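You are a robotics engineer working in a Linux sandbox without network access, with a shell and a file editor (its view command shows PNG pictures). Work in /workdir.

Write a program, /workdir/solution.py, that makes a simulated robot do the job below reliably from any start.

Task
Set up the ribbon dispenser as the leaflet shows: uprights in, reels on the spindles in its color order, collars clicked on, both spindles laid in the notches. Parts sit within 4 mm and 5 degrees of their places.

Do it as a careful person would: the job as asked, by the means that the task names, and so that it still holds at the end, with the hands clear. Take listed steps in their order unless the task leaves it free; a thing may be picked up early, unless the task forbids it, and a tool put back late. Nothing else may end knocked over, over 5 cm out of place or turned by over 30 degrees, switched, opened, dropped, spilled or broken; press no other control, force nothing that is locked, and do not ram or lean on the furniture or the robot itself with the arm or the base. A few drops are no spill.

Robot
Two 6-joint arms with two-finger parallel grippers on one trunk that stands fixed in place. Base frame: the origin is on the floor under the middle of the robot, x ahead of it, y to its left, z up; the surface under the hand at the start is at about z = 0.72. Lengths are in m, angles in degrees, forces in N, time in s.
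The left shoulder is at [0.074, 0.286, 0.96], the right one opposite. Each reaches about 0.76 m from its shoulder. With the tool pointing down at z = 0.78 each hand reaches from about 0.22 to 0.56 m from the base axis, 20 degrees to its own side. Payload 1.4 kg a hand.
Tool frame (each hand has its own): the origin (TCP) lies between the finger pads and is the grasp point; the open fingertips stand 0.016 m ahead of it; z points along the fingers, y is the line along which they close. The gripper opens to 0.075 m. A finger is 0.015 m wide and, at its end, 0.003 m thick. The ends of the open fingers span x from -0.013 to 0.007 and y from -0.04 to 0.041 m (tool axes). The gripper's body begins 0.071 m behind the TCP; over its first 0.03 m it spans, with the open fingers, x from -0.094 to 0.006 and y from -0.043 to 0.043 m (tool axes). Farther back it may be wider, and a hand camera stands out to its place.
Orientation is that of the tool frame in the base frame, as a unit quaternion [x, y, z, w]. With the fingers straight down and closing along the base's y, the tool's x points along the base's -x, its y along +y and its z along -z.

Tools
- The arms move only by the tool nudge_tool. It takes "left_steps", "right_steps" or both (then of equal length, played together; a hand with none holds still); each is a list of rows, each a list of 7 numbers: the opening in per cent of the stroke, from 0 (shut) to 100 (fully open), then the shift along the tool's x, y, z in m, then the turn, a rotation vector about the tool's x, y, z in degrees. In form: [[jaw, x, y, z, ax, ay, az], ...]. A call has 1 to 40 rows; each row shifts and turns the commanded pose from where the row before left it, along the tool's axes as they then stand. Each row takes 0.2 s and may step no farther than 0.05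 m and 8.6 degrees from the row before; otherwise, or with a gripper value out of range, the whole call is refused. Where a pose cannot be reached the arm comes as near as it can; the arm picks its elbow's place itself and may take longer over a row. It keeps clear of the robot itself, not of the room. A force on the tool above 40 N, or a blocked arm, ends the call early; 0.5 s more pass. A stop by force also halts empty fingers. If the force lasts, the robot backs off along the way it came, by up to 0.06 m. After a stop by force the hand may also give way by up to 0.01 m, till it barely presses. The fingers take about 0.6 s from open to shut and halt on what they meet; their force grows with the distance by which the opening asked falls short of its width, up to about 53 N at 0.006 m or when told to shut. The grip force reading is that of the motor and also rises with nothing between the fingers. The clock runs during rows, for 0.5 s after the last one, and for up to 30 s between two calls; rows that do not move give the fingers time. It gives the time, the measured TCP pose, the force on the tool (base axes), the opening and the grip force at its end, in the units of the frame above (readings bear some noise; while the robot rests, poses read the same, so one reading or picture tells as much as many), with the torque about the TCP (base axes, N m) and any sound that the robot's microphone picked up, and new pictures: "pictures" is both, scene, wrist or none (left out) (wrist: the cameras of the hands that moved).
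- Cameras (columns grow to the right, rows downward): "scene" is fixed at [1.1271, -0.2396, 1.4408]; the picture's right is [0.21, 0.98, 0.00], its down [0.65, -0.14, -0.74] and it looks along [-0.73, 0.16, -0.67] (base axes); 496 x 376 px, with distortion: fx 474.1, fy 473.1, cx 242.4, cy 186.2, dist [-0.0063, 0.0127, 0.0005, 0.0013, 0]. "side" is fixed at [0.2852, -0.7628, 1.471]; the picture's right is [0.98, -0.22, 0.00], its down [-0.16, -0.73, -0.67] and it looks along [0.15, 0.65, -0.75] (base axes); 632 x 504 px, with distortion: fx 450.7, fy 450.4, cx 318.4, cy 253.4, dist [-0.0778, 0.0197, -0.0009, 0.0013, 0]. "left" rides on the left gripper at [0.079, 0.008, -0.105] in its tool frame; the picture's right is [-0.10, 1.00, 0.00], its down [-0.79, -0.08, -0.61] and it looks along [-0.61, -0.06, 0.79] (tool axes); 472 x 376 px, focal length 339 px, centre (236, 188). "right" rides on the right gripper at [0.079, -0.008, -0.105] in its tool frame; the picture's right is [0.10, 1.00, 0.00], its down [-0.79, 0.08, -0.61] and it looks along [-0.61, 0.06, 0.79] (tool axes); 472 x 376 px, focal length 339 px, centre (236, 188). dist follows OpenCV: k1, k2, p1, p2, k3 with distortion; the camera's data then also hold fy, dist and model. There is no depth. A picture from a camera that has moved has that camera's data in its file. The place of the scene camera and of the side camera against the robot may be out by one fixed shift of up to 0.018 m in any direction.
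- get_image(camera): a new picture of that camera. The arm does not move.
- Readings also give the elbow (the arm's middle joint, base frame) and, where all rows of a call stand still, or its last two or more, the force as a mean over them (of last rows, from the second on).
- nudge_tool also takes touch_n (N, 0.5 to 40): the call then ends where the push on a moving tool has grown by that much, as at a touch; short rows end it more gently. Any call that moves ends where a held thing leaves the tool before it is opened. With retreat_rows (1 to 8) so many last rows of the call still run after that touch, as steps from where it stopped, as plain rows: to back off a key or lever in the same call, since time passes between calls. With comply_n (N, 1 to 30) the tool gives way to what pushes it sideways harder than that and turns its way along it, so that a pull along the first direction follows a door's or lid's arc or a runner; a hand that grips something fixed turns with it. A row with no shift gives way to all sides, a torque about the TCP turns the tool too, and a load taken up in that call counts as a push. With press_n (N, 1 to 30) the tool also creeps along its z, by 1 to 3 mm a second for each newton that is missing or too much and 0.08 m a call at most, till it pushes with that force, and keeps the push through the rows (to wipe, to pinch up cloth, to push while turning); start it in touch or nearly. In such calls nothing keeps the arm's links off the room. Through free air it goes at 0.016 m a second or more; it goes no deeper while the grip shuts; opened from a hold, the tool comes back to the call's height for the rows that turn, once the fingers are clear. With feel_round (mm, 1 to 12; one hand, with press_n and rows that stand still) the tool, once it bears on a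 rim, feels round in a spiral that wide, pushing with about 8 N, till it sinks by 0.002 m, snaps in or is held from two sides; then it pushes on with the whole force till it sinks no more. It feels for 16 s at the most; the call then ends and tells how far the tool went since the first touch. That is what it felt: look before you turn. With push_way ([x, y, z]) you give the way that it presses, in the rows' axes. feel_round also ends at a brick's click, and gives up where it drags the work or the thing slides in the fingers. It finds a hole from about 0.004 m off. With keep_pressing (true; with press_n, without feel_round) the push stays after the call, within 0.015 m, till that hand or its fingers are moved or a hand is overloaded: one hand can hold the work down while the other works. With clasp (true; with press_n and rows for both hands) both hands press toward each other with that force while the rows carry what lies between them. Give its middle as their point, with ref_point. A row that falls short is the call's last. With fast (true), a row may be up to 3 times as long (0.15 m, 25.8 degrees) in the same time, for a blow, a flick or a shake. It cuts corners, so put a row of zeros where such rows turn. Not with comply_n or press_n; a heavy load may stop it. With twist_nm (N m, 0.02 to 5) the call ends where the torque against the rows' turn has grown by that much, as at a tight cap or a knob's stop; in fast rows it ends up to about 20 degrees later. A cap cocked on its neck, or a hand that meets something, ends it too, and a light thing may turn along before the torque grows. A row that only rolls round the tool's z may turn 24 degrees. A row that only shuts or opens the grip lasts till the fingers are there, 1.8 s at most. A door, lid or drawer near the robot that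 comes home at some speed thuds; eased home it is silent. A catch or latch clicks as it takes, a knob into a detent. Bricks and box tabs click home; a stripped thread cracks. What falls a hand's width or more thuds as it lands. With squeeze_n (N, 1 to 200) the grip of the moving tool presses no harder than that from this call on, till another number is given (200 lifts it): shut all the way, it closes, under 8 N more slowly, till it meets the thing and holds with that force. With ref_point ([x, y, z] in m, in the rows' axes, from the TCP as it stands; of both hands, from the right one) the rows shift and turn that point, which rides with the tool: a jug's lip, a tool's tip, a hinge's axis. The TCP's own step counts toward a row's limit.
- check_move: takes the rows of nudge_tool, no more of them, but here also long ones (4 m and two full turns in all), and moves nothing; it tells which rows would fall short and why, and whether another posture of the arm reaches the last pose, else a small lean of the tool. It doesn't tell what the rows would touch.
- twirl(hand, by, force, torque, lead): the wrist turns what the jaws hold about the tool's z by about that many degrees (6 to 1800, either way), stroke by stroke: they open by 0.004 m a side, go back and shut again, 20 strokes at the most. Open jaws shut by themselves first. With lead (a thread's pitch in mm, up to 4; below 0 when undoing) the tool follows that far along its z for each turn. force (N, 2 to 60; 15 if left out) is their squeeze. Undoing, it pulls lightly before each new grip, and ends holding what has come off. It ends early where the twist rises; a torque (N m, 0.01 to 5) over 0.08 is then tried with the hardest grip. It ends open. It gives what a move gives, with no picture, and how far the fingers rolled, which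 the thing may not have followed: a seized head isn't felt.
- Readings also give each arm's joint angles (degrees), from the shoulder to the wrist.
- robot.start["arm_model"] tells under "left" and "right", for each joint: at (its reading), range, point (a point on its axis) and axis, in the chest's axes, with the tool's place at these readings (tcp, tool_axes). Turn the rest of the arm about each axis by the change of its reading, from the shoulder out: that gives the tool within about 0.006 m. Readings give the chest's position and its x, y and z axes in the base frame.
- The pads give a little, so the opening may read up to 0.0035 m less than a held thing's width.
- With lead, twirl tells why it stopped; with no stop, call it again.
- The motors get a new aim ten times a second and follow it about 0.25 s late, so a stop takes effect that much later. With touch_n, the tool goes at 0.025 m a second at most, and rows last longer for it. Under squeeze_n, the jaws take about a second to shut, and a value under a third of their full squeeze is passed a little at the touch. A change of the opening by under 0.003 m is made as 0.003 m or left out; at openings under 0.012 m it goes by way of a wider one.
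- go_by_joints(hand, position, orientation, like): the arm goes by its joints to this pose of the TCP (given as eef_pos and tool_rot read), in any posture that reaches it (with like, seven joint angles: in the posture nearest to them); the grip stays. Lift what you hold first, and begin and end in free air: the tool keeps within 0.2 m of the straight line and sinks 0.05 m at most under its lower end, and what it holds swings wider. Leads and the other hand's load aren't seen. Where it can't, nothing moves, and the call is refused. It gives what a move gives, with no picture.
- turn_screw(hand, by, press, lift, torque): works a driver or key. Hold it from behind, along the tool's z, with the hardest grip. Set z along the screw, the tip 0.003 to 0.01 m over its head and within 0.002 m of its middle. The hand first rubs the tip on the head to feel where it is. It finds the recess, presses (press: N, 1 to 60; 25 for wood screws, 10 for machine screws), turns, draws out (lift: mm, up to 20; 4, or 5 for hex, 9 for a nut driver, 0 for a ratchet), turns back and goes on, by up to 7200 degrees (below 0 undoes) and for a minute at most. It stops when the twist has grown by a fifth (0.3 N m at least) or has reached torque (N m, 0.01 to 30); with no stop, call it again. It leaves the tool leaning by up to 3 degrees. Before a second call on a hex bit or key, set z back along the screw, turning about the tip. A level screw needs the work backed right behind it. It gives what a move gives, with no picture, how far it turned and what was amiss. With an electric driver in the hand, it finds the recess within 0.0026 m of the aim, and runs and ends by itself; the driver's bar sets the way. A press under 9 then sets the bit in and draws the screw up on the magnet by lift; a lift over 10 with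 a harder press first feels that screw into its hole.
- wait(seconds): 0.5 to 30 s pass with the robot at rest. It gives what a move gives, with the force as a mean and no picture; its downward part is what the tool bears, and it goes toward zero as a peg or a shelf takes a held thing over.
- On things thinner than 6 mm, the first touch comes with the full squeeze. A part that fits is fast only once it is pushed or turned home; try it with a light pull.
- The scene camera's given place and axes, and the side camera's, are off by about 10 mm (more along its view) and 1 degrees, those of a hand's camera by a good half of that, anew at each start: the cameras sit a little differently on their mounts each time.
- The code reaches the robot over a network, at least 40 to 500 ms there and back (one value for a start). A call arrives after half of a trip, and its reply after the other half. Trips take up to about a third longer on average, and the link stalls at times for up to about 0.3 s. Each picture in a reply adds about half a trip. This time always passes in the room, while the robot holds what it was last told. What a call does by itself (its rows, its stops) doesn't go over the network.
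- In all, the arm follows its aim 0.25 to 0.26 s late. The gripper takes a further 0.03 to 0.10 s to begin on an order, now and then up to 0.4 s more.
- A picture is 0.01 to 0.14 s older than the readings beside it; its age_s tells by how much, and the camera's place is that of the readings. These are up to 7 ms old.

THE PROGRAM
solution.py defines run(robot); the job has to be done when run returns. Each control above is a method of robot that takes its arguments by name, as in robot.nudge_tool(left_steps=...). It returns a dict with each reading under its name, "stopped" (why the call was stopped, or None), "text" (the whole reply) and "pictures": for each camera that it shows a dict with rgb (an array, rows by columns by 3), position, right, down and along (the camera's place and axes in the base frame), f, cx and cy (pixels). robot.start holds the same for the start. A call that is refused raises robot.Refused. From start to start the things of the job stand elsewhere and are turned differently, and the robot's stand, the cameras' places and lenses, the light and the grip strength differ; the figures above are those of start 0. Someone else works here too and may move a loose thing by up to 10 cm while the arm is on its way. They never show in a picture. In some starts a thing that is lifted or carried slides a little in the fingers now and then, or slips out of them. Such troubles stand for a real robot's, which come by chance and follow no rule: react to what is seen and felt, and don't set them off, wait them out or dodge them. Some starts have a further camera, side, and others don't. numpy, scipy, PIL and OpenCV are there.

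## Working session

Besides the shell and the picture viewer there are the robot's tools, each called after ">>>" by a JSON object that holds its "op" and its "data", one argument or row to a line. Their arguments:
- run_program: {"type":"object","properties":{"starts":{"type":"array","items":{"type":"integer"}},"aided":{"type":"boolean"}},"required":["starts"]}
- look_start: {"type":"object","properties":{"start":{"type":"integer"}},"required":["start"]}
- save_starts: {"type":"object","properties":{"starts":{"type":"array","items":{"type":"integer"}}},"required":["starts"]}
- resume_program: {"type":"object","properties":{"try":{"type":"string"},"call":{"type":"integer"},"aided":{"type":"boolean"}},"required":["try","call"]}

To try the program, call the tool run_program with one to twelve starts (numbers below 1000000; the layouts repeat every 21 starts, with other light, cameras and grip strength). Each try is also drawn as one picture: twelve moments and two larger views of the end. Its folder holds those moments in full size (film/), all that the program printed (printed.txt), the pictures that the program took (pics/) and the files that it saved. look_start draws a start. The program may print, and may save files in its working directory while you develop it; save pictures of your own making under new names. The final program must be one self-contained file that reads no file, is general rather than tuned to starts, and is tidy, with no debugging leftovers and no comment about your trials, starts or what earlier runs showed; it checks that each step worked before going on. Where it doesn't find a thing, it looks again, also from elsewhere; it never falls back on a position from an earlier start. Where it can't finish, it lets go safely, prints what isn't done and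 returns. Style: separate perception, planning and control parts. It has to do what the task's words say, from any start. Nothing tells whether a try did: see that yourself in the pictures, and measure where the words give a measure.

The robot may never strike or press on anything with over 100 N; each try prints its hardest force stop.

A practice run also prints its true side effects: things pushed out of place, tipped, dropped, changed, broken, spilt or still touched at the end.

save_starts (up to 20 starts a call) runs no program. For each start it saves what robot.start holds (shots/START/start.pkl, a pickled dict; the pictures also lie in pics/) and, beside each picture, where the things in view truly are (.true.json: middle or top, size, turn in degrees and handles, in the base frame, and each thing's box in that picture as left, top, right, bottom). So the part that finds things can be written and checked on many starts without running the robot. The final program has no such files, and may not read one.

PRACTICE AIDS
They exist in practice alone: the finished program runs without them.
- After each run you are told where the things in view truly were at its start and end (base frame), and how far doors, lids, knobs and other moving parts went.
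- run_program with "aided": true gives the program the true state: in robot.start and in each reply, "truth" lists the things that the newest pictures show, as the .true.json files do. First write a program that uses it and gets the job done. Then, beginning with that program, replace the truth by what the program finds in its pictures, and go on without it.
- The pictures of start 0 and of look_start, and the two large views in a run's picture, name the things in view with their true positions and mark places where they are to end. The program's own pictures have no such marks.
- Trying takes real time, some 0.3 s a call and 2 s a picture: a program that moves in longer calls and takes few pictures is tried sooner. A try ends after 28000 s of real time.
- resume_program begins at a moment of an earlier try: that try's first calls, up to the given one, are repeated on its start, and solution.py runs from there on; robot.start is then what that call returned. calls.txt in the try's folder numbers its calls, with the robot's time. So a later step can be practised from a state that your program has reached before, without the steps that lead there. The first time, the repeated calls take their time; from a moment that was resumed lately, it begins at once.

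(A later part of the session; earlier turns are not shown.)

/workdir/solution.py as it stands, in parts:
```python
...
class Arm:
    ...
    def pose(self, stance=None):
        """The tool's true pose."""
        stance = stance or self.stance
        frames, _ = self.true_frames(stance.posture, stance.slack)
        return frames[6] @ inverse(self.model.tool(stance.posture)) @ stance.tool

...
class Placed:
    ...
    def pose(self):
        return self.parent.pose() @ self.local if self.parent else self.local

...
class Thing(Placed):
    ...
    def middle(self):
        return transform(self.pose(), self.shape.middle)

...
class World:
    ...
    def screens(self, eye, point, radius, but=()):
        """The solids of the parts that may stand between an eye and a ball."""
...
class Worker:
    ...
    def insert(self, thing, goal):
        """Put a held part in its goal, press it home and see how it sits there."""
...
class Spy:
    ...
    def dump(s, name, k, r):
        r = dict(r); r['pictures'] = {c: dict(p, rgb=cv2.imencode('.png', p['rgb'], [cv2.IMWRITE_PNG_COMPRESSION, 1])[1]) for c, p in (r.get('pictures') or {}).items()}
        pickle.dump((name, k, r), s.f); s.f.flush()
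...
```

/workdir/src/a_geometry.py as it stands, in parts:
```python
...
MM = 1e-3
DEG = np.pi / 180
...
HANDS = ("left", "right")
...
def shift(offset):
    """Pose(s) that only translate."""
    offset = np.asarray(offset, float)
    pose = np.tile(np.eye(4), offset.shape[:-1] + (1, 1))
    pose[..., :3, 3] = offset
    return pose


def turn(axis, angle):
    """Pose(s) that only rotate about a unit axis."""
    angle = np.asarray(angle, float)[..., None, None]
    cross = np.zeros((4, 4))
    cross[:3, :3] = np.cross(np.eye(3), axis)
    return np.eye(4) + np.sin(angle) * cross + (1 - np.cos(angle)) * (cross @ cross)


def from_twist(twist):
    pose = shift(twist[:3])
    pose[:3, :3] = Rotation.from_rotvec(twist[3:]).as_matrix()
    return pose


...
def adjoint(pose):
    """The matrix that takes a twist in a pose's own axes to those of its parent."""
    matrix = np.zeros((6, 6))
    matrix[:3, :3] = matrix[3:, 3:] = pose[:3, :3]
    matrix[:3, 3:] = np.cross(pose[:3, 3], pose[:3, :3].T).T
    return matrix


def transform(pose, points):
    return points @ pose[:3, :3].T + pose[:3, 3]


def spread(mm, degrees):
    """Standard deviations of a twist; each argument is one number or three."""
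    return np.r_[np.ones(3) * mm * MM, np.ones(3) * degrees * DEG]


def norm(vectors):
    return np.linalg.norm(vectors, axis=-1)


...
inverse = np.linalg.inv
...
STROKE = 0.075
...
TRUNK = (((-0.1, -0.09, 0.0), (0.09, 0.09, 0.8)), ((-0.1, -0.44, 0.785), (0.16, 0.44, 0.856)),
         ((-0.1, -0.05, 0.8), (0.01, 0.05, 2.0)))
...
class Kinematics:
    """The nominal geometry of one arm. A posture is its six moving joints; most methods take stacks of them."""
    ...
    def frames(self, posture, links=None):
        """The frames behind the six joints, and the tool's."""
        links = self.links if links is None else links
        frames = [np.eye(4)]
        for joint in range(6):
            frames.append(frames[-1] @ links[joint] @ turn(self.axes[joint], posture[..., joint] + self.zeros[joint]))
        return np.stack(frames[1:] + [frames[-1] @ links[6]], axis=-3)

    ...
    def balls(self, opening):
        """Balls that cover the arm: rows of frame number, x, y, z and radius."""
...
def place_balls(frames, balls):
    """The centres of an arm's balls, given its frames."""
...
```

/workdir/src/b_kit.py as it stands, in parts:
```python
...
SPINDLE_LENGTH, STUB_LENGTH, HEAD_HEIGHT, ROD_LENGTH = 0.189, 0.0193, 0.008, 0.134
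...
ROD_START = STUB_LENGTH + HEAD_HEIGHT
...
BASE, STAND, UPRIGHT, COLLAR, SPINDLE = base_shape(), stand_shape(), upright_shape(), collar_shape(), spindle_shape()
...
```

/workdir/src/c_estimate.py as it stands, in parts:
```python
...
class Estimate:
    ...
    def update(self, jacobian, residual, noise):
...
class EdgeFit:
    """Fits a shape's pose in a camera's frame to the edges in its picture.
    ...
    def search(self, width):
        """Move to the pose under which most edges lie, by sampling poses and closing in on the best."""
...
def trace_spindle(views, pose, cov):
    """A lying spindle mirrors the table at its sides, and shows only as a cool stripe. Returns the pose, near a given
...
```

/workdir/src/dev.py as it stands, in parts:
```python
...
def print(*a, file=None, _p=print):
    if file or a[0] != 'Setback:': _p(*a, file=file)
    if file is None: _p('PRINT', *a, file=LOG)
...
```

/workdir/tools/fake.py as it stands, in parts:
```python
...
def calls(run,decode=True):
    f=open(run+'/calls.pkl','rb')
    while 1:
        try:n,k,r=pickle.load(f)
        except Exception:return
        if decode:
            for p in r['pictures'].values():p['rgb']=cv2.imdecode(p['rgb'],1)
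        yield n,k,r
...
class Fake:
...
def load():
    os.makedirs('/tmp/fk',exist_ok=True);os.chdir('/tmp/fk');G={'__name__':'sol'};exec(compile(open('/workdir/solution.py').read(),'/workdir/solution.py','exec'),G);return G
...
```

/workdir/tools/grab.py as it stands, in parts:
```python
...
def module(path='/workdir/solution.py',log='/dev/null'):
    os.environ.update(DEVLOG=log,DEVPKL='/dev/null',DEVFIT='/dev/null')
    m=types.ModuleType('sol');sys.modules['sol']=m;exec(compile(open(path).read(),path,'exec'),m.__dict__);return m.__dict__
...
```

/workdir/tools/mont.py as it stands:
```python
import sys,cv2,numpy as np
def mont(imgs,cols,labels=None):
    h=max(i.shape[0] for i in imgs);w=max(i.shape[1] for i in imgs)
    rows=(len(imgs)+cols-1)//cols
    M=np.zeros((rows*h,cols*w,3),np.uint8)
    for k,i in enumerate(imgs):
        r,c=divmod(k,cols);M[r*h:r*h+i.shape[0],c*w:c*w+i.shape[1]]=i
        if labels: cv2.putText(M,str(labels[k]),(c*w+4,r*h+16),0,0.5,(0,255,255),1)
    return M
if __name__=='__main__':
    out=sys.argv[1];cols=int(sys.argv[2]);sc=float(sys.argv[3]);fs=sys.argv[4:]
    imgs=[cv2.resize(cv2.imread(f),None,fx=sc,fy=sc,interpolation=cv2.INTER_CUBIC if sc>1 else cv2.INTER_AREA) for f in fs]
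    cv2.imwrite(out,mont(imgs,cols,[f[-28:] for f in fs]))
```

```bash
cd /workdir && cat > tools/t31.py <<'E'
from grab import *
import re,collections
G=module();globals().update({k:v for k,v in G.items() if k not in('print','__name__')})
st=next(calls('runs/015_start44'))[2];K={h:Kinematics(h,st) for h in HANDS}
D=pickle.load(open('runs/015_start44/chk.pkl','rb'))
if len(sys.argv)>1: print(D[0][4][:500])
R=collections.defaultdict(list)
for kind,h,qs,qo,text in D:
    m=re.search(r'row (\d+): ([^;]*)',text);k=K[h];b=k.balls(STROKE)
    i=int(m[1])-1 if m else len(qs)-1;why=m[2] if m else 'ok';q=qs[i];c=place_balls(k.frames(q),b)
    if kind=='trunk':
        d=np.array([norm(np.maximum(np.maximum(lo-c,c-hi),0))-b[:,4]+(b[:,0]<2) for lo,hi in TRUNK]);t,j=np.unravel_index(d.argmin(),d.shape)
        R[kind,why].append((d.min()*1e3,i,t,b[j,0],*b[j,1:4]*1e3,*c[j]*1e3))
    elif kind=='own':R[kind,why].append((*q[3:]/DEG,i))
    else:
        o=K[HANDS[h=='left']];ob=o.balls(STROKE);d=cdist(c,place_balls(o.frames(qo),ob))-ob[:,4]-b[:,4:];j,l=np.unravel_index(d.argmin(),d.shape)
        R[kind,why].append((d.min()*1e3,i,b[j,0],*b[j,1:4]*1e3,ob[l,0],*ob[l,1:4]*1e3))
for key,v in R.items():
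    v=np.array(v);print(key,len(v),np.percentile(v[:,0],[0,10,50,90,100]))
    if key[1]!='ok':print(v[np.argsort(-v[:,0])][:14].round().astype(int))
E
python3 tools/t31.py 1
```

```text
left hand would fall short: row 35, 36, 37, 38, 39 (row 35: the arm would meet the robot's body; short by 0.004 m and 0.0 degrees; no clear posture reaches the last pose from here; it does with the tool turned by [4.0, 3.0, -14.0] degrees about the base axes)
('trunk', "the arm would meet the robot's body") 203 [-21.   -9.6  -0.4   4.   16.4]
[[  16   12    1    6   -7  -50  -72  185  139  871]
 [  16   26    1    6   -7  -50  -72  189 -328  861]
 [  15   21    1    6   90   -9 -118   91  210  892]
 [   8   27    1    2    0    0  252  198   52  886]
 [   8   25    1    2    0    0  252  207   -6  869]
 [   8   16    1    2    0    0  252  204   94  873]
 [   7   28    1    2    0    0  252  189  140  893]
 [   7   25    1    2    0    0  252  207   74  831]
 [   7   27    1    2    0    0  252  206   98  867]
 [   7   13    1    2    0    0  252  192  118  890]
 [   6   24    1    2    0    0  252  206   61  845]
 [   6   26    1    6  -79  -50  -58  179  264  812]
 [   5   21    1    6  -79  -50  -58  128  108  874]
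 [   5   17    1    6   90   -9 -118  109 -233  882]]
('trunk', 'ok') 56 [-19.5 -17.1 -11.   -4.9  -4.1]
('trunk', 'the arm would meet the other arm') 1 [31.1 31.1 31.1 31.1 31.1]
[[ 31   9   1   6 -79  50 -72 195 324 883]]
('own', 'ok') 120 [-76.7 -66.6  -7.   63.8  83. ]
('other', 'the arm would meet the other arm') 93 [-46.3 -12.3   1.   16.9  33.8]
[[ 34  19   2 -39   0  84   6  -6  39  15]
 [ 20  25   1   0   0 264   6  -6  39  15]
 [ 20  25   1   0   0 264   6  -6  39  15]
 [ 20  28   1   0   0 264   6  -6  39  15]
 [ 20  25   1   0   0 264   6  -6  39  15]
 [ 19  22   1   0   0 264   6  -6  39  15]
 [ 19  23   1   0   0 264   6  -6  39  15]
 [ 19  25   1   0   0 264   6  -6  39  15]
 [ 18  28   1   0   0 264   6  -6 -39  15]
 [ 17  28   2 -58   0   0   6 -16  40   0]
 [ 16  25   1   0   0 264   6  -6 -39  15]
 [ 14  29   2 -58   0   0   6  -6 -39  15]
 [ 14  28   2 -39   0  84   6 -25  41 -12]
 [ 13  25   2 -39   0  84   6  -6  39  15]]
('other', 'ok') 21 [-21.4 -19.6 -10.6  -7.6  -5.9]
('other', "the arm would meet the robot's body") 6 [40.3 43.7 52.3 71.2 86.5]
[[  87    5    2  -29    0  126    6   -6   39   15]
 [  56    9    1    0    0  220    6    5   39   15]
 [  52   11    1    0    0  220    6    5   39   15]
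 [  52    8    1    0    0  220    6    5   39   15]
 [  47    6    1    0    0  220    6    5   39   15]
 [  40    6    6   90    9 -118    6    5  -39   15]]
```

```bash
cd /workdir && cat > tools/seg.sh <<'E'
# seg.sh RUN A B [grep -v pattern]
awk -v a="#$2" -v b="#$3" '$1==a{p=1} $1==b{p=0} p' runs/$1/dev.txt | grep -Ev "${4:-lack}" | sed -E 's/ +/ /g; s/\[ /\[/g; s/ \]/\]/g; s/ nu / /; s/ t[0-9]+ / /; s/moved \[-?0\. -?0\. -?0\.\] 0.0d//; s/tilt0\/0//' | cut -c1-170
E
chmod +x tools/seg.sh; tools/seg.sh 014_start46 70 98
```

```text
#70 r 22 [333.6 -353.5 1101.7] F [3.5 0.5 2.2] w74.6 g0 
#71 l 16 [586.8 131.2 794.8] F [-0.4 1.1 0.1] w27.5 g0 PIC
 trace spindle True 0.80 moved [8. 5.2 -0.] err[21.5 9.3 2.1] tilt94/96
#72 l 6 [595.3 140. 769.4] F [-5.8 2.8 2.7] w27.5 g0 PIC
 trace spindle True 0.80 moved [1.6 2.2 -0.] err[23.1 11.5 2.1] tilt94/96
PRINT Setback: the spindle has been moved
 PLAN spindle w10 at [605.1 143.5 733.1] -0.30 0.2s left pitch -50 h90 direct
#73 l 2 [582.3 132.5 782.] F [0. 1.2 -1.5] w27.5 g0 PIC
 trace spindle True 0.81 moved [-3. -1.6 0.] err[20.2 9.9 2.1] tilt94/96
#74 l 6 [593.3 136.6 769.7] F [-1.7 0.7 0.2] w27.5 g0 PIC
 trace spindle True 0.78 moved [4.8 2.6 -0.] err[25. 12.5 2.1] tilt94/96
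#75 l 4 [599.1 147. 752.6] F [0.1 -0.3 0.9] w27.5 g0 
#76 l 4 [605.7 149.6 743.2] F [-2.6 -0.1 0.6] w27.5 g0 
#77 l 1 [610. 149.3 733.1] F [-10.6 4.9 3.2] w27.5 g0 
#78 l 1 [610.1 151.5 733.5] F [1.8 -3. -0.6] w27.5 g0 
#79 l 1 [608.8 151.4 733.] F [2.5 -1.7 -2.3] w27.5 g0 
#80 l 2 [608.7 151.3 733.2] F [2.2 -2.2 0.1] w11.0 g55 
#81 l 8 [603.7 151.7 765.2] F [3.5 -1.6 -4.3] w11.0 g55 PIC
#82 l 29 [371.6 152.7 856.5] F [0. -0.6 -0.4] w11.0 g55 PIC
 see stand True 0.95(0.6) n51  
#83 r 27 [419.2 -66.5 1013.4] F [-0.1 -0.4 -0.2] w74.6 g0 PIC
 see stand True 0.99(0.7) n140  
 see spindle False 0.45(2.5) 0.52(2.2) 0.45(1.7) n137  err[6.5 -0.2 -22.4] tilt2/1
#84 l 4 [368.2 152.2 837.4] F [0.5 0.2 0.8] w11.0 g55 
#85 l 1 [368.5 152.7 837.1] F [-0.6 0.7 0.1] w11.0 g55 
#86 l 1 [368.6 153.5 837.] F [-1.3 2.2 0.2] w11.0 g54 
#87 l 1 [369.8 152.5 838.1] F [-2.9 3.3 -0.2] w11.0 g56 
#88 l 5 [370.5 153.3 833.5] F [-0.2 0.4 0.6] w11.0 g55 
#89 l 4 [370. 154.3 829.1] F [0.1 0.5 0.4] w11.0 g55 
 HEIGHT spindle [-0.7 0.3 -5.5]
#90 l 4 [368.9 154.4 826.8] F [-0.2 -0.6 0.2] w11.0 g55 
 HEIGHT spindle [-2.1 0.5 -7.9]
#91 l 5 [368.4 155.5 811.7] F [-1.5 1.1 1.6] w11.0 g55 
#92 l 1 [370.9 154.7 813.8] F [0.3 -1.5 -1.3] w11.0 g55 
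#93 l 2 [371. 154.7 814.9] F [-0.5 0.9 0.7] w26.8 g0 
#94 l 9 [356.6 127.8 864.9] F [0.4 -0.3 -1.5] w26.8 g0 PIC
 see stand True 0.82(0.9) 0.80(0.7) 0.80(0.7) n88  
 see spindle False 0.18(0.8) 0.20(1.1) 0.27(2.5) 0.30(1.1) n164  err[16.8 30. -6.6] tilt21/0
#95 get_image {'camera': 'right'}
 see stand True 0.95(1.0) n136  
 see spindle False 0.21(0.2) 0.28(0.6) 0.27(0.6) 0.45(1.8) n148  err[17.8 30. -6.6] tilt21/0
SURE? spindle 2 False
#96 r 26 [333.4 -353. 1102.] F [-1.2 0.9 -3.5] w74.6 g0 
#97 l 19 [259.8 85.9 939.8] F [0.9 -1.6 0.5] w74.8 g0 PIC
 see stand True 0.92(0.7) n165  
 see spindle False 0.22(1.3) 0.19(1.3) 0.22(1.0) 0.33(2.1) n183  err[17.8 31. -6.6] tilt21/0
```

```bash
cd /workdir && cat tools/pv.py; grep -h "trace" runs/014_start*/dev.txt runs/013_start49/dev.txt | sed -E 's/ +/ /g; s/tilt.*//; s/trace spindle //; s/moved \[[^]]*\]//' | tr '\n' ';' | cut -c1-2500; python3 tools/pv.py runs/014_start46 '71,72' 2 1
```

```text
"""pv.py RUN 'n1,n2|a-b' COLS SCALE : pictures of calls with the fits drawn (green seen, red not)"""
import sys;sys.path.insert(0,'/workdir/tools')
from fake import *
from mont import mont
run=sys.argv[1];sel=set()
for p in sys.argv[2].split(','):
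    a=list(map(int,p.split('-')));sel|=set(range(a[0],a[-1]+1))
cols,sc=int(sys.argv[3]),float(sys.argv[4]);F=[];f=open(os.environ.get('FITS',run+'/fits.pkl'),'rb')
while 1:
    try:F.append(pickle.load(f))
    except Exception:break
ims=[];lab=[]
for i,(n,k,r) in enumerate(calls(run,False)):
    if i in sel:
        for c,p in r['pictures'].items():
            im=cv2.imdecode(p['rgb'],1)[...,::-1];s=sc*472/im.shape[1];im=cv2.resize(im,None,fx=s,fy=s,interpolation=cv2.INTER_CUBIC);im=(255*(im/255.)**.8).astype(np.uint8)
            for j,cc,name,ok,px in F:
                if j==i and cc==c and not os.environ.get('RAW'):
                    for u,v in (px+.5)*s:
                        im[max(0,int(v)):int(v)+1+(sc>1.3),max(0,int(u)):int(u)+1+(sc>1.3)]=(0,255,0) if ok else (0,0,255)
            ims.append(im[:int(376*sc)]);lab.append(f'{i} {c}')
cv2.imwrite('/workdir/v/a.jpg',mont(ims,cols,lab),[cv2.IMWRITE_JPEG_QUALITY,95,cv2.IMWRITE_JPEG_SAMPLING_FACTOR,cv2.IMWRITE_JPEG_SAMPLING_FACTOR_444])
 True 0.87  err[-2.2 1.1 0.2] ; True 0.82  err[-2.4 -1.2 3.5] ; True 0.89  err[-0.3 -1.9 0.2] ; True 0.88  err[-1.1 -0.4 0.2] ; True 0.91  err[-1.6 0.2 -0.1] ; True 0.81  err[-15.3 -20.6 -0.1] ; True 0.82  err[-21. -29.5 -0.1] ; True 0.80  err[-12.8 -19.2 -0.1] ; True 0.83  ; True 0.75  err[13.5 4.1 2.1] ; True 0.81  err[3. 2.3 1.9] ; True 0.80  err[21.5 9.3 2.1] ; True 0.80  err[23.1 11.5 2.1] ; True 0.81  err[20.2 9.9 2.1] ; True 0.78  err[25. 12.5 2.1] ; True 0.88  err[8.6 0.7 2.7] ; True 0.84  err[5.1 1.2 1.8] ; True 0.85  err[16.5 2.7 2.7] ; True 0.78  err[7.9 3.4 2.7] ; True 0.89  err[ 1.9 3.4 -0.2] ; True 0.88  err[-3.7 6.5 3.3] ; True 0.88  err[26. 5.8 -0.2] ; True 0.87  err[-14.2 4. -0.2] ; True 0.86  err[-16.2 4.8 -0.2] ; True 0.85  err[-17.4 4.4 -0.2] ; True 0.86  err[-4.8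 6.4 3.3] ; True 0.86  err[-4.7 5.2 3.3] ; True 0.89  err[-3.6 4.7 -0.1] ; True 0.90  err[-5.6 2.8 -0.1] ; True 0.90  err[-10.4 -1.7 -0.1] ; True 0.90  err[-10.6 -1.6 -0.1] ; True 0.89  err[-11.1 -2.6 -0.1] ; True 0.91  err[-8.9 3.8 1.3] ; True 0.73  err[-2.7 -5.7 1.9] ; True 0.88  err[-0.8 -8.8 1.9] ; True 0.89  err[ 2.4 -15.8 1.9] ; True 0.83  err[ 0.6 -14.5 1.9] ; True 0.86  err[ 2.7 -20.7 1.9] ; True 0.91  err[-4.4 -6.9 0.3] ; True 0.85  err[-1.4 -4.9 3.5] ; True 0.87  err[-4.5 -5.9 0.3] ; True 0.88  err[-3.4 -5.6 0.3] ; True 0.87  err[-10.9 -5.9 -0.1] ; True 0.88  err[-10.9 -6.5 -0.1] ; True 0.88  err[-10.6 -6.2 -0.1] ; True 0.78  err[-1.8 -6.6 3.5] ; True 0.86  err[-0.3 -7.4 3.5] ; True 0.88  err[1.8 4.7 0.7] ; True 0.85  err[-6.1 1.5 2. ] ; True 0.87  err[ 1. -1.8 2. ] ; True 0.85  err[-5.6 0.3 2.8] ; True 0.83  err[-2.9 -2.4 2. ] ; True 0.76  err[-3.8 -0.5 2. ] ; True 0.87  err[ -3.7 -11.1 2.8] ; True 0.83  err[ -3.3 -17. 2.8] ; True 0.85  err[ 0.6 -0.2 2.8] ; True 0.84  err[ 0.5 -0.2 2.8] ; True 0.86  err[ 1. -1.5 2.8] ; True 0.85  err[ 0.3 -3.9 2.8] ; True 0.86  err[ 4.8 -0.2 0. ] ; True 0.82  err[-2.4 2.4 3.1] ; True 0.90  err[-1.9 2.5 3.1] ; True 0.89  err[-1.7 3. 3.1] ; True 0.87  err[ 5.1 -0.2 0. ] ; True 0.88  err[ 7. -0.2 0. ] ; True 0.85  err[-13.2 7.4 -0.1] ; True 0.88  err[ 0.8 -0.2 -0.1] ; True 0.88  err[ 3.9 -2.2 -0.1] ; True 0.88  err[ 3.9 -2.2 -0.1] ; True 0.88  err[ 3.9 -2.1 -0.1] ;
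```

View /workdir/v/a.jpg

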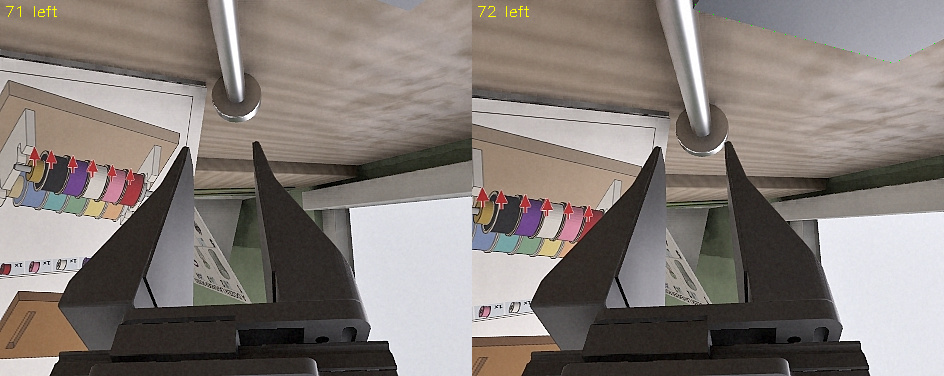

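```bash
cd /workdir && cat > tools/ds1.py <<'E'
from grab import *
for run in sys.argv[1:]:
    G=module(run+'/solution.py');f=Fake(run,G,1e9,True);old=G['World'].track_stripe;out=[];norm=G['norm']
    def g(w,view,s,slacks):
        was=s.pose();r=old(w,view,s,slacks)
        if r is not None:
            T=G['SPY'].truth;t=min((t for t in T if t['name'].endswith('spindle')),key=lambda t:norm(t['centre']-s.middle()))
            es=[(min((x.middle()-u['centre'] for u in T if u['name'].endswith(x.shape.kind)),key=norm),norm(x.middle()-s.middle())) for x in w.things if x.shape.kind in('reel','base') and x.parent is None]
            e=np.average([a for a,b in es if norm(a)<.02],0,[b**-3 for a,b in es if norm(a)<.02])
            v=G['copy'].copy(view);p=view.pose();v.camera=None;v.tones=None
            out.append((run[-2:],G['SPY'].n,v,p,was,np.array(t['centre'])+e,t,w.screens(p[:3,3],s.middle(),s.shape.radius,[s])))
        return r
    G['World'].track_stripe=g
    try:G['run'](f)
    except End:pass
    pickle.dump(out,open('/tmp/g/tr%s.pkl'%run[-2:],'wb'));print(run,len(out))
E
python3 tools/ds1.py runs/014_start{44,46,50,52,58,61} 2>&1 | grep runs & python3 tools/ds1.py runs/014_start{60,62} 2>&1 | grep runs; wait; python3 - <<'E'
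import sys;sys.path.insert(0,'/workdir/tools')
from grab import *
module();print(pickle.load(open('/tmp/g/tr46.pkl','rb'))[2][6])
E
```

```text
runs/014_start60 9
runs/014_start62 10
runs/014_start44 9
runs/014_start46 6
runs/014_start50 4
runs/014_start52 13
runs/014_start58 6
runs/014_start61 2
{'name': 'ribbon spindle', 'centre': [0.582, 0.132, 0.731], 'size': [0.032, 0.032, 0.189], 'yaw': -66.0, 'tilt': 94, 'foot_top_z': [0.702, 0.76]}
```

```bash
cd /workdir && cat > tools/t32.py <<'E'
from grab import *
import glob,time
G=module();globals().update({k:v for k,v in G.items() if k not in('print','__name__')})
class Ends:
    solids=SPINDLE.solids
    def edges(s,eye):
        e=SPINDLE.edges(eye);return e[(e[:,2]<ROD_START+1e-4)|(e[:,2]>SPINDLE_LENGTH-2*MM)]
for p in sorted(glob.glob('/tmp/g/tr*.pkl')):
  o=[]
  for run,n,v,cam,was,c,t,scr in pickle.load(open(p,'rb')):
    v.pose=lambda:cam
    def err(P):
        return (transform(P,SPINDLE.middle)-c)@P[:3,2]*1e3
    lever=adjoint(inverse(was)@shift(transform(was,SPINDLE.middle))@turn(Z,np.arctan2(was[1,2],was[0,2])))
    P,sh=trace_spindle([v],was,lever@np.diag(spread([0,12,0],[0,0,8])**2)@lever.T)
    cov=lever@np.diag(spread([2.5,1,0.5],[0,0,0])**2)@lever.T
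    fits=[EdgeFit(v,Ends(),inverse(cam)@P@from_twist(lever[:,0]*d),cov,scr) for d in np.arange(-35,36,5)*MM]
    f=max(fits,key=lambda f:f.share*f.amount/(f.amount+5))
    sec=max([g.share for g in fits if abs(err(cam@g.pose)-err(cam@f.pose))>4 and g.amount>15]+[0])
    o.append('%d:%.0f>%.0f (%.2f/%.2f n%d)'%(n,err(was),err(cam@f.pose),f.share,sec,f.amount))
  print(run,'  '.join(o))
E
python3 tools/t32.py
```

```text
44 23:-0>-1 (0.88/0.72 n55)  24:-2>3 (0.60/0.51 n71)  71:-1>-2 (0.61/0.46 n22)  72:1>-1 (0.81/0.28 n26)  82:0>-2 (0.76/0.39 n24)  83:2>8 (0.61/0.57 n65)  84:-23>14 (0.46/0.43 n65)  88:-33>-1 (0.75/0.48 n66)  89:-20>-4 (0.72/0.59 n63)
46 23:-4>3 (0.82/0.64 n69)  25:-0>0 (0.74/0.56 n74)  71:-11>3 (0.51/0.45 n64)  72:-20>3 (0.60/0.55 n54)  73:-23>-3 (0.87/0.59 n63)  74:-19>15 (0.63/0.57 n56)
50 23:-2>2 (0.75/0.49 n70)  24:-0>-2 (0.55/0.45 n61)  68:-7>13 (0.70/0.68 n54)  69:-15>12 (0.80/0.77 n42)
52 23:-1>-0 (0.59/0.49 n69)  25:-3>-3 (0.51/0.32 n76)  75:-7>-2 (0.76/0.64 n62)  76:-31>4 (0.60/0.58 n44)  77:9>-4 (0.81/0.64 n54)  78:11>2 (0.64/0.60 n37)  226:-3>35 (0.18/0.17 n73)  227:-3>33 (0.24/0.22 n73)  239:-1>-34 (0.52/0.14 n4)  241:2>-3 (0.46/0.23 n52)  242:-1>-3 (0.71/0.39 n61)  243:-7>-3 (0.67/0.42 n62)  244:-7>-2 (0.63/0.28 n68)
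58 23:-0>-1 (0.56/0.35 n76)  24:-1>0 (0.82/0.47 n66)  70:-10>0 (0.79/0.64 n49)  71:-14>-2 (0.77/0.48 n65)  76:-21>-2 (0.84/0.40 n66)  77:-19>-2 (0.88/0.54 n61)
60 23:1>-3 (0.69/0.44 n97)  24:0>10 (0.73/0.61 n65)  69:3>1 (0.88/0.00 n3)  70:3>-24 (0.83/0.00 n4)  80:5>-24 (0.88/0.00 n4)  81:2>1 (0.75/0.19 n6)  82:3>1 (0.91/0.00 n7)  208:-6>12 (0.65/0.41 n68)  209:-6>9 (0.56/0.51 n51)
61 23:2>-4 (0.62/0.51 n72)  24:0>1 (0.43/0.37 n75)
62 23:-1>-0 (0.66/0.42 n79)  24:2>-1 (0.77/0.43 n70)  72:-3>0 (0.84/0.66 n66)  73:-1>1 (0.77/0.55 n63)  191:-0>11 (0.58/0.44 n64)  192:-11>2 (0.62/0.46 n62)  193:-17>-1 (0.66/0.50 n82)  194:-0>-1 (0.58/0.50 n84)  195:-0>-1 (0.58/0.34 n69)  196:-2>-1 (0.64/0.29 n68)
```

```bash
cd /workdir && for r in runs/014_start{44,50,52,58,60,62}; do echo -n "${r: -2}: "; awk '/^#/{n=$1} /see .* reel False|see stand False|see base False/{s=$0; sub(/.*False /,"",s); sub(/ moved.*/,"",s); gsub(/\([0-9.]*\)/,"",s); k=split(s,a," "); printf "%s %s %s %s; ", n, substr($2,1,3), a[k-1], a[k]}' $r/dev.txt | sed 's/#//g; s/ 0\./ ./g' | cut -c1-700; echo; done; python3 tools/pv.py runs/014_start44 '109' 2 1; cp v/a.jpg /tmp/1.jpg;  python3 tools/pv.py runs/014_start52 '411,414' 2 1; python3 -c "
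import cv2,numpy as np
a=cv2.imread('/tmp/1.jpg')[:,:472];b=cv2.imread('v/a.jpg');cv2.imwrite('v/a.jpg',np.hstack([a,b]))"
```

```text
44: 22 gre .10 n156; 22 bla .30 n154; 22 whi .32 n80; 22 gre .17 n158; 33 bla .57 n45; 83 pur .61 n171; 84 blu .59 n183; 84 pur .52 n150; 89 red .53 n109; 89 blu .61 n187; 89 pur .56 n111; 96 blu .66 n193; 109 ora .32 n243; 109 blu .45 n260; 

50: 22 ora .40 n33; 22 bla .15 n146; 22 whi .52 n77; 22 yel .53 n99; 77 tea .56 n262; 86 tea .54 n262; 130 ora .48 n61; 161 yel .43 n71; 

52: 22 bla .54 n138; 48 ora .57 n46; 58 pur .58 n135; 71 pin .61 n51; 71 pur .61 n135; 71 gre .60 n25; 75 tea .67 n70; 113 tea .55 n90; 114 tea .43 n78; 123 ora .53 n62; 140 pin .67 n66; 142 yel .63 n82; 167 blu .61 n105; 168 blu .45 n110; 168 bla .56 n24; 173 bas .54 n179; 173 blu .36 n46; 175 gre .46 n79; 197 tea .40 n56; 205 yel .42 n109; 205 gre .66 n51; 215 tea .62 n214; 223 tea .64 n53; 224 blu .63 n214; 261 bas .25 n52; 279 pur .57 n64; 279 pin .63 n162; 279 bla .46 n125; 280 pin .45 n164; 280 bla .34 n126; 286 bla .37 n49; 288 red .38 n61; 302 bla .54 n160; 310 pin .34 n66; 337 bla .59 n140; 338 bla .54 n142; 343 bla .55 n147; 344 whi .41 n120; 354 red .62 n87; 354 pin .52 n99; 364 bla .

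58: 22 ora .17 n160; 22 bla .55 n126; 24 pur .63 n27; 33 tea .58 n24; 45 tea .56 n23; 70 ora .57 n71; 70 gre .46 n110; 71 blu .59 n147; 71 ora .45 n55; 71 gre .42 n108; 76 pin .49 n122; 76 bla .45 n59; 76 ora .50 n33; 76 gre .42 n126; 77 pin .48 n92; 77 blu .54 n162; 77 bla .45 n95; 77 ora .27 n34; 77 gre .40 n117; 84 pin .56 n178; 84 bla .52 n147; 84 gre .48 n132; 

60: 22 ora .25 n155; 23 ora .52 n62; 25 bla .65 n80; 25 pin .60 n80; 26 pin .59 n81; 31 ora .52 n94; 110 ora .35 n193; 111 ora .58 n64; 123 gre .63 n55; 131 gre .57 n56; 133 yel .32 n76; 142 ora .59 n95; 154 blu .58 n36; 156 gre .32 n65; 164 yel .57 n94; 167 red .59 n80; 167 pin .54 n140; 174 tea .55 n72; 174 yel .65 n127; 183 yel .62 n120; 183 gre .67 n110; 196 blu .30 n74; 196 gre .70 n60; 205 gre .62 n114; 208 whi .55 n37; 214 whi .63 n37; 254 pin .61 n183; 275 whi .56 n112; 276 whi .72 n132; 290 whi .56 n67; 307 pur .52 n85; 313 whi .62 n51; 314 whi .58 n67; 316 whi .47 n72; 318 whi .55 n104; 331 whi .55 n73; 338 whi .64 n25; 338 pur .60 n101; 339 whi .63 n65; 341 whi .56 n75; 354 yel .57 n1

62: 22 ora .57 n158; 48 ora .41 n69; 79 tea .62 n66; 97 ora .35 n203; 98 ora .30 n203; 99 ora .39 n58; 139 gre .59 n63; 220 pin .60 n184; 225 bla .42 n61; 246 pin .38 n64; 280 whi .32 n72; 297 pur .52 n76; 330 bla .42 n78; 385 sta .37 n113; 391 blu .60 n180; 399 sta .34 n113; 448 blu .66 n66; 449 ora .59 n104; 454 yel .60 n193; 455 blu .45 n43; 459 gre .59 n169; 459 tea .66 n59; 464 yel .58 n140; 464 tea .68 n95; 465 tea .64 n98; 470 ora .44 n151; 471 ora .58 n156; 471 yel .44 n99; 471 blu .54 n57; 472 tea .55 n22; 507 ora .63 n139; 507 blu .00 n73; 516 blu .00 n76; 517 tea .81 n19; 528 ora .59 n51; 528 yel .50 n163; 528 gre .45 n152; 528 tea .51 n127; 528 blu .61 n124; 529 ora .45 n81; 529 yel 
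```

View /workdir/v/a.jpg

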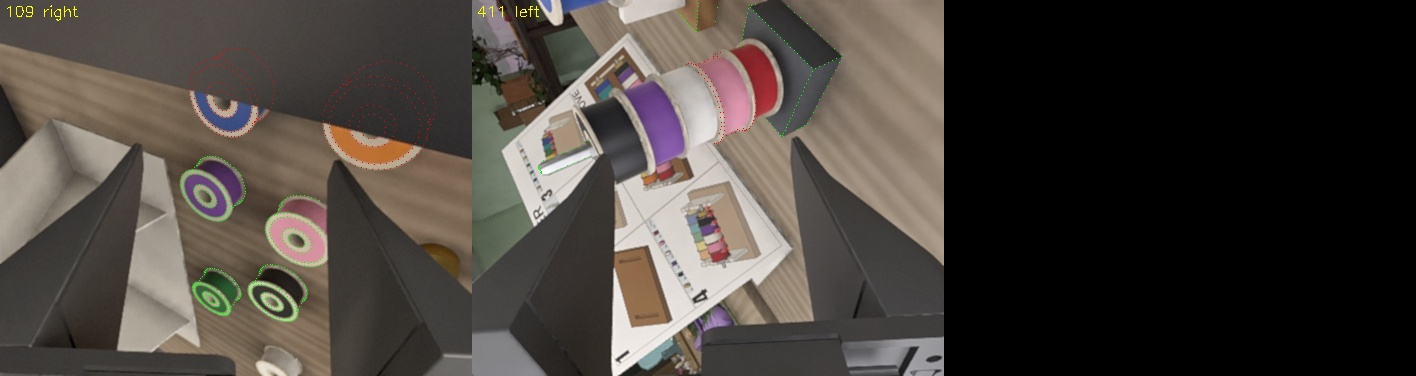

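```bash
cd /workdir && grep -E "PLAN|HEIGHT|DONE|PRINT" runs/014_start60/dev.txt | tail -22 | cut -c1-110 | sed -E 's/ +/ /g' | tr '\n' ';'; echo;  grep -E "PLAN|HEIGHT|DONE|PRINT" runs/014_start62/dev.txt | tail -16 | cut -c1-110| sed -E 's/ +/ /g' | tr '\n' ';'; echo; tools/seg.sh 014_start60 506 515 'lack|reel True'
```

```text
DONE collar [ 0.2 -0.4 -0.3 0.4 -0.1 0. ]; PLAN collar w31 at [623.6 37.1 726. ] -0.29 0.0s left pitch 36 h20 direct; HEIGHT collar [ -1.9 0.3 -10.7];DONE collar [ 0.1 0.4 -1.8 -0.1 -0.5 0. ]; PLAN spindle w58 at [416.7 240.9 821.5] -0.70 0.2s right pitch 80 h93 [215.7 -0. 746.4]; PLAN spindle w58 at [309. -0.4 746.3] -0.08 0.0s left pitch 100 h92 direct; HEIGHT spindle [-1. 1.3 -6.1]; HEIGHT spindle [-0.9 1.1 -8. ]; HEIGHT spindle [-2.8 -0.2 -6.4]; HEIGHT spindle [-4.5 0.9 -9.7];DONE spindle [-0.4 0.4 3.3 -0.1 0.2 -0. ]; PLAN spindle w58 at [536.5 240.2 822.7] -0.21 0.0s left pitch 80 h93 direct; HEIGHT spindle [-0.6 0.9 -4.8]; HEIGHT spindle [-1.7 1.6 -8.5]; HEIGHT spindle [-2.5 1.2 -8.9]; HEIGHT spindle [ -3.9 2.1 -13.8];PRINT Setback: a pose was out of reach; PLAN spindle w58 at [310. -0.9 746.3] -0.06 0.0s left pitch 90 h92 direct; HEIGHT spindle [-0.7 1.5 -5.1]; HEIGHT spindle [-3.4 1.6 -9.2];DONE spindle [-2. -2.2 -0.7 1. -0.6 0. ];PRINT The dispenser is set up.;
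 HEIGHT spindle [-2.9 -0.8 -3.1]; HEIGHT spindle [-3.2 -1.7 -6.2]; HEIGHT spindle [-3.4 -0.5 -3.6]; HEIGHT spindle [-3.5 -0.3 -6.4]; HEIGHT spindle [-4.3 -2.1 -2.8]; HEIGHT spindle [-3.6 -1.9 -6. ]; HEIGHT spindle [ 0.3 -1. -8.2]; HEIGHT spindle [ 0.8 -1.1 -9.5]; PLAN spindle w58 at [537. -13.2 795.3] -0.09 0.1s right pitch -80 h93 direct; HEIGHT spindle [-1. 1.3 -9.8];DONE spindle [-0.9 0.7 -1.2 0. -0.5 0. ]; PLAN spindle w58 at [541.8 195. 821.7] -0.20 0.1s left pitch 80 h93 direct; HEIGHT spindle [-2.1 -0.2 -3.9]; HEIGHT spindle [ -4.8 1.7 -10.7];DONE spindle [-2.3 -1.2 -1.1 -1.2 0.7 1.4];PRINT The dispenser is set up.;
#506 get_image {'camera': 'right'}
 see base True 0.89(2.5) n107  err[-7. -3.7 -0.2] 
 see upright True 0.92(1.3) n99  err[-6.5 -3.5 0.2] tilt1/0
 see upright True 0.95(1.8) n31 moved [-0. 0.2 -0.1] 0.2d err[-7.9 -4. 0.4] 
 see spindle True 0.65(2.7) 0.68(1.0) 0.64(1.0) n53 moved [-0.2 0.6 -0.2] 0.1d err[-8.4 -3.9 0.6] tilt89/90
 see purple reel False 0.55(0.7) 0.53(0.6) 0.54(1.9) n24  err[-6.8 -5.1 -1.4] tilt89/91
#507 l 1 [466.3 7.8 832.8] F [1.5 -2.9 -2.1] w55.7 g36 
#508 l 1 [465.7 7.3 829.] F [3. -1.1 -1.3] w55.7 g36 
#509 l 1 [465.3 6.3 829.5] F [6.9 -7.4 -2.] w55.7 g35 
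#510 l 1 [465.1 6.2 829.] F [0.9 0.9 -1.4] w55.7 g35 
#511 l 5 [464.1 5.1 823.7] F [-1.1 0.5 -1.4] w55.7 g35 
#512 l 5 [462.4 7.5 814.9] F [-0.9 0. 0.9] w55.7 g36 
 HEIGHT spindle [-2.5 1.2 -8.9]
#513 l 4 [460.6 7.7 809.9] F [-3.1 3.5 -1.2] w55.7 g36 
 HEIGHT spindle [-3.9 2.1 -13.8]
#514 l 7 [462. 5.9 802.6] F [0.1 0.2 -0.6] w55.7 g36 
PRINT Setback: a pose was out of reach
```

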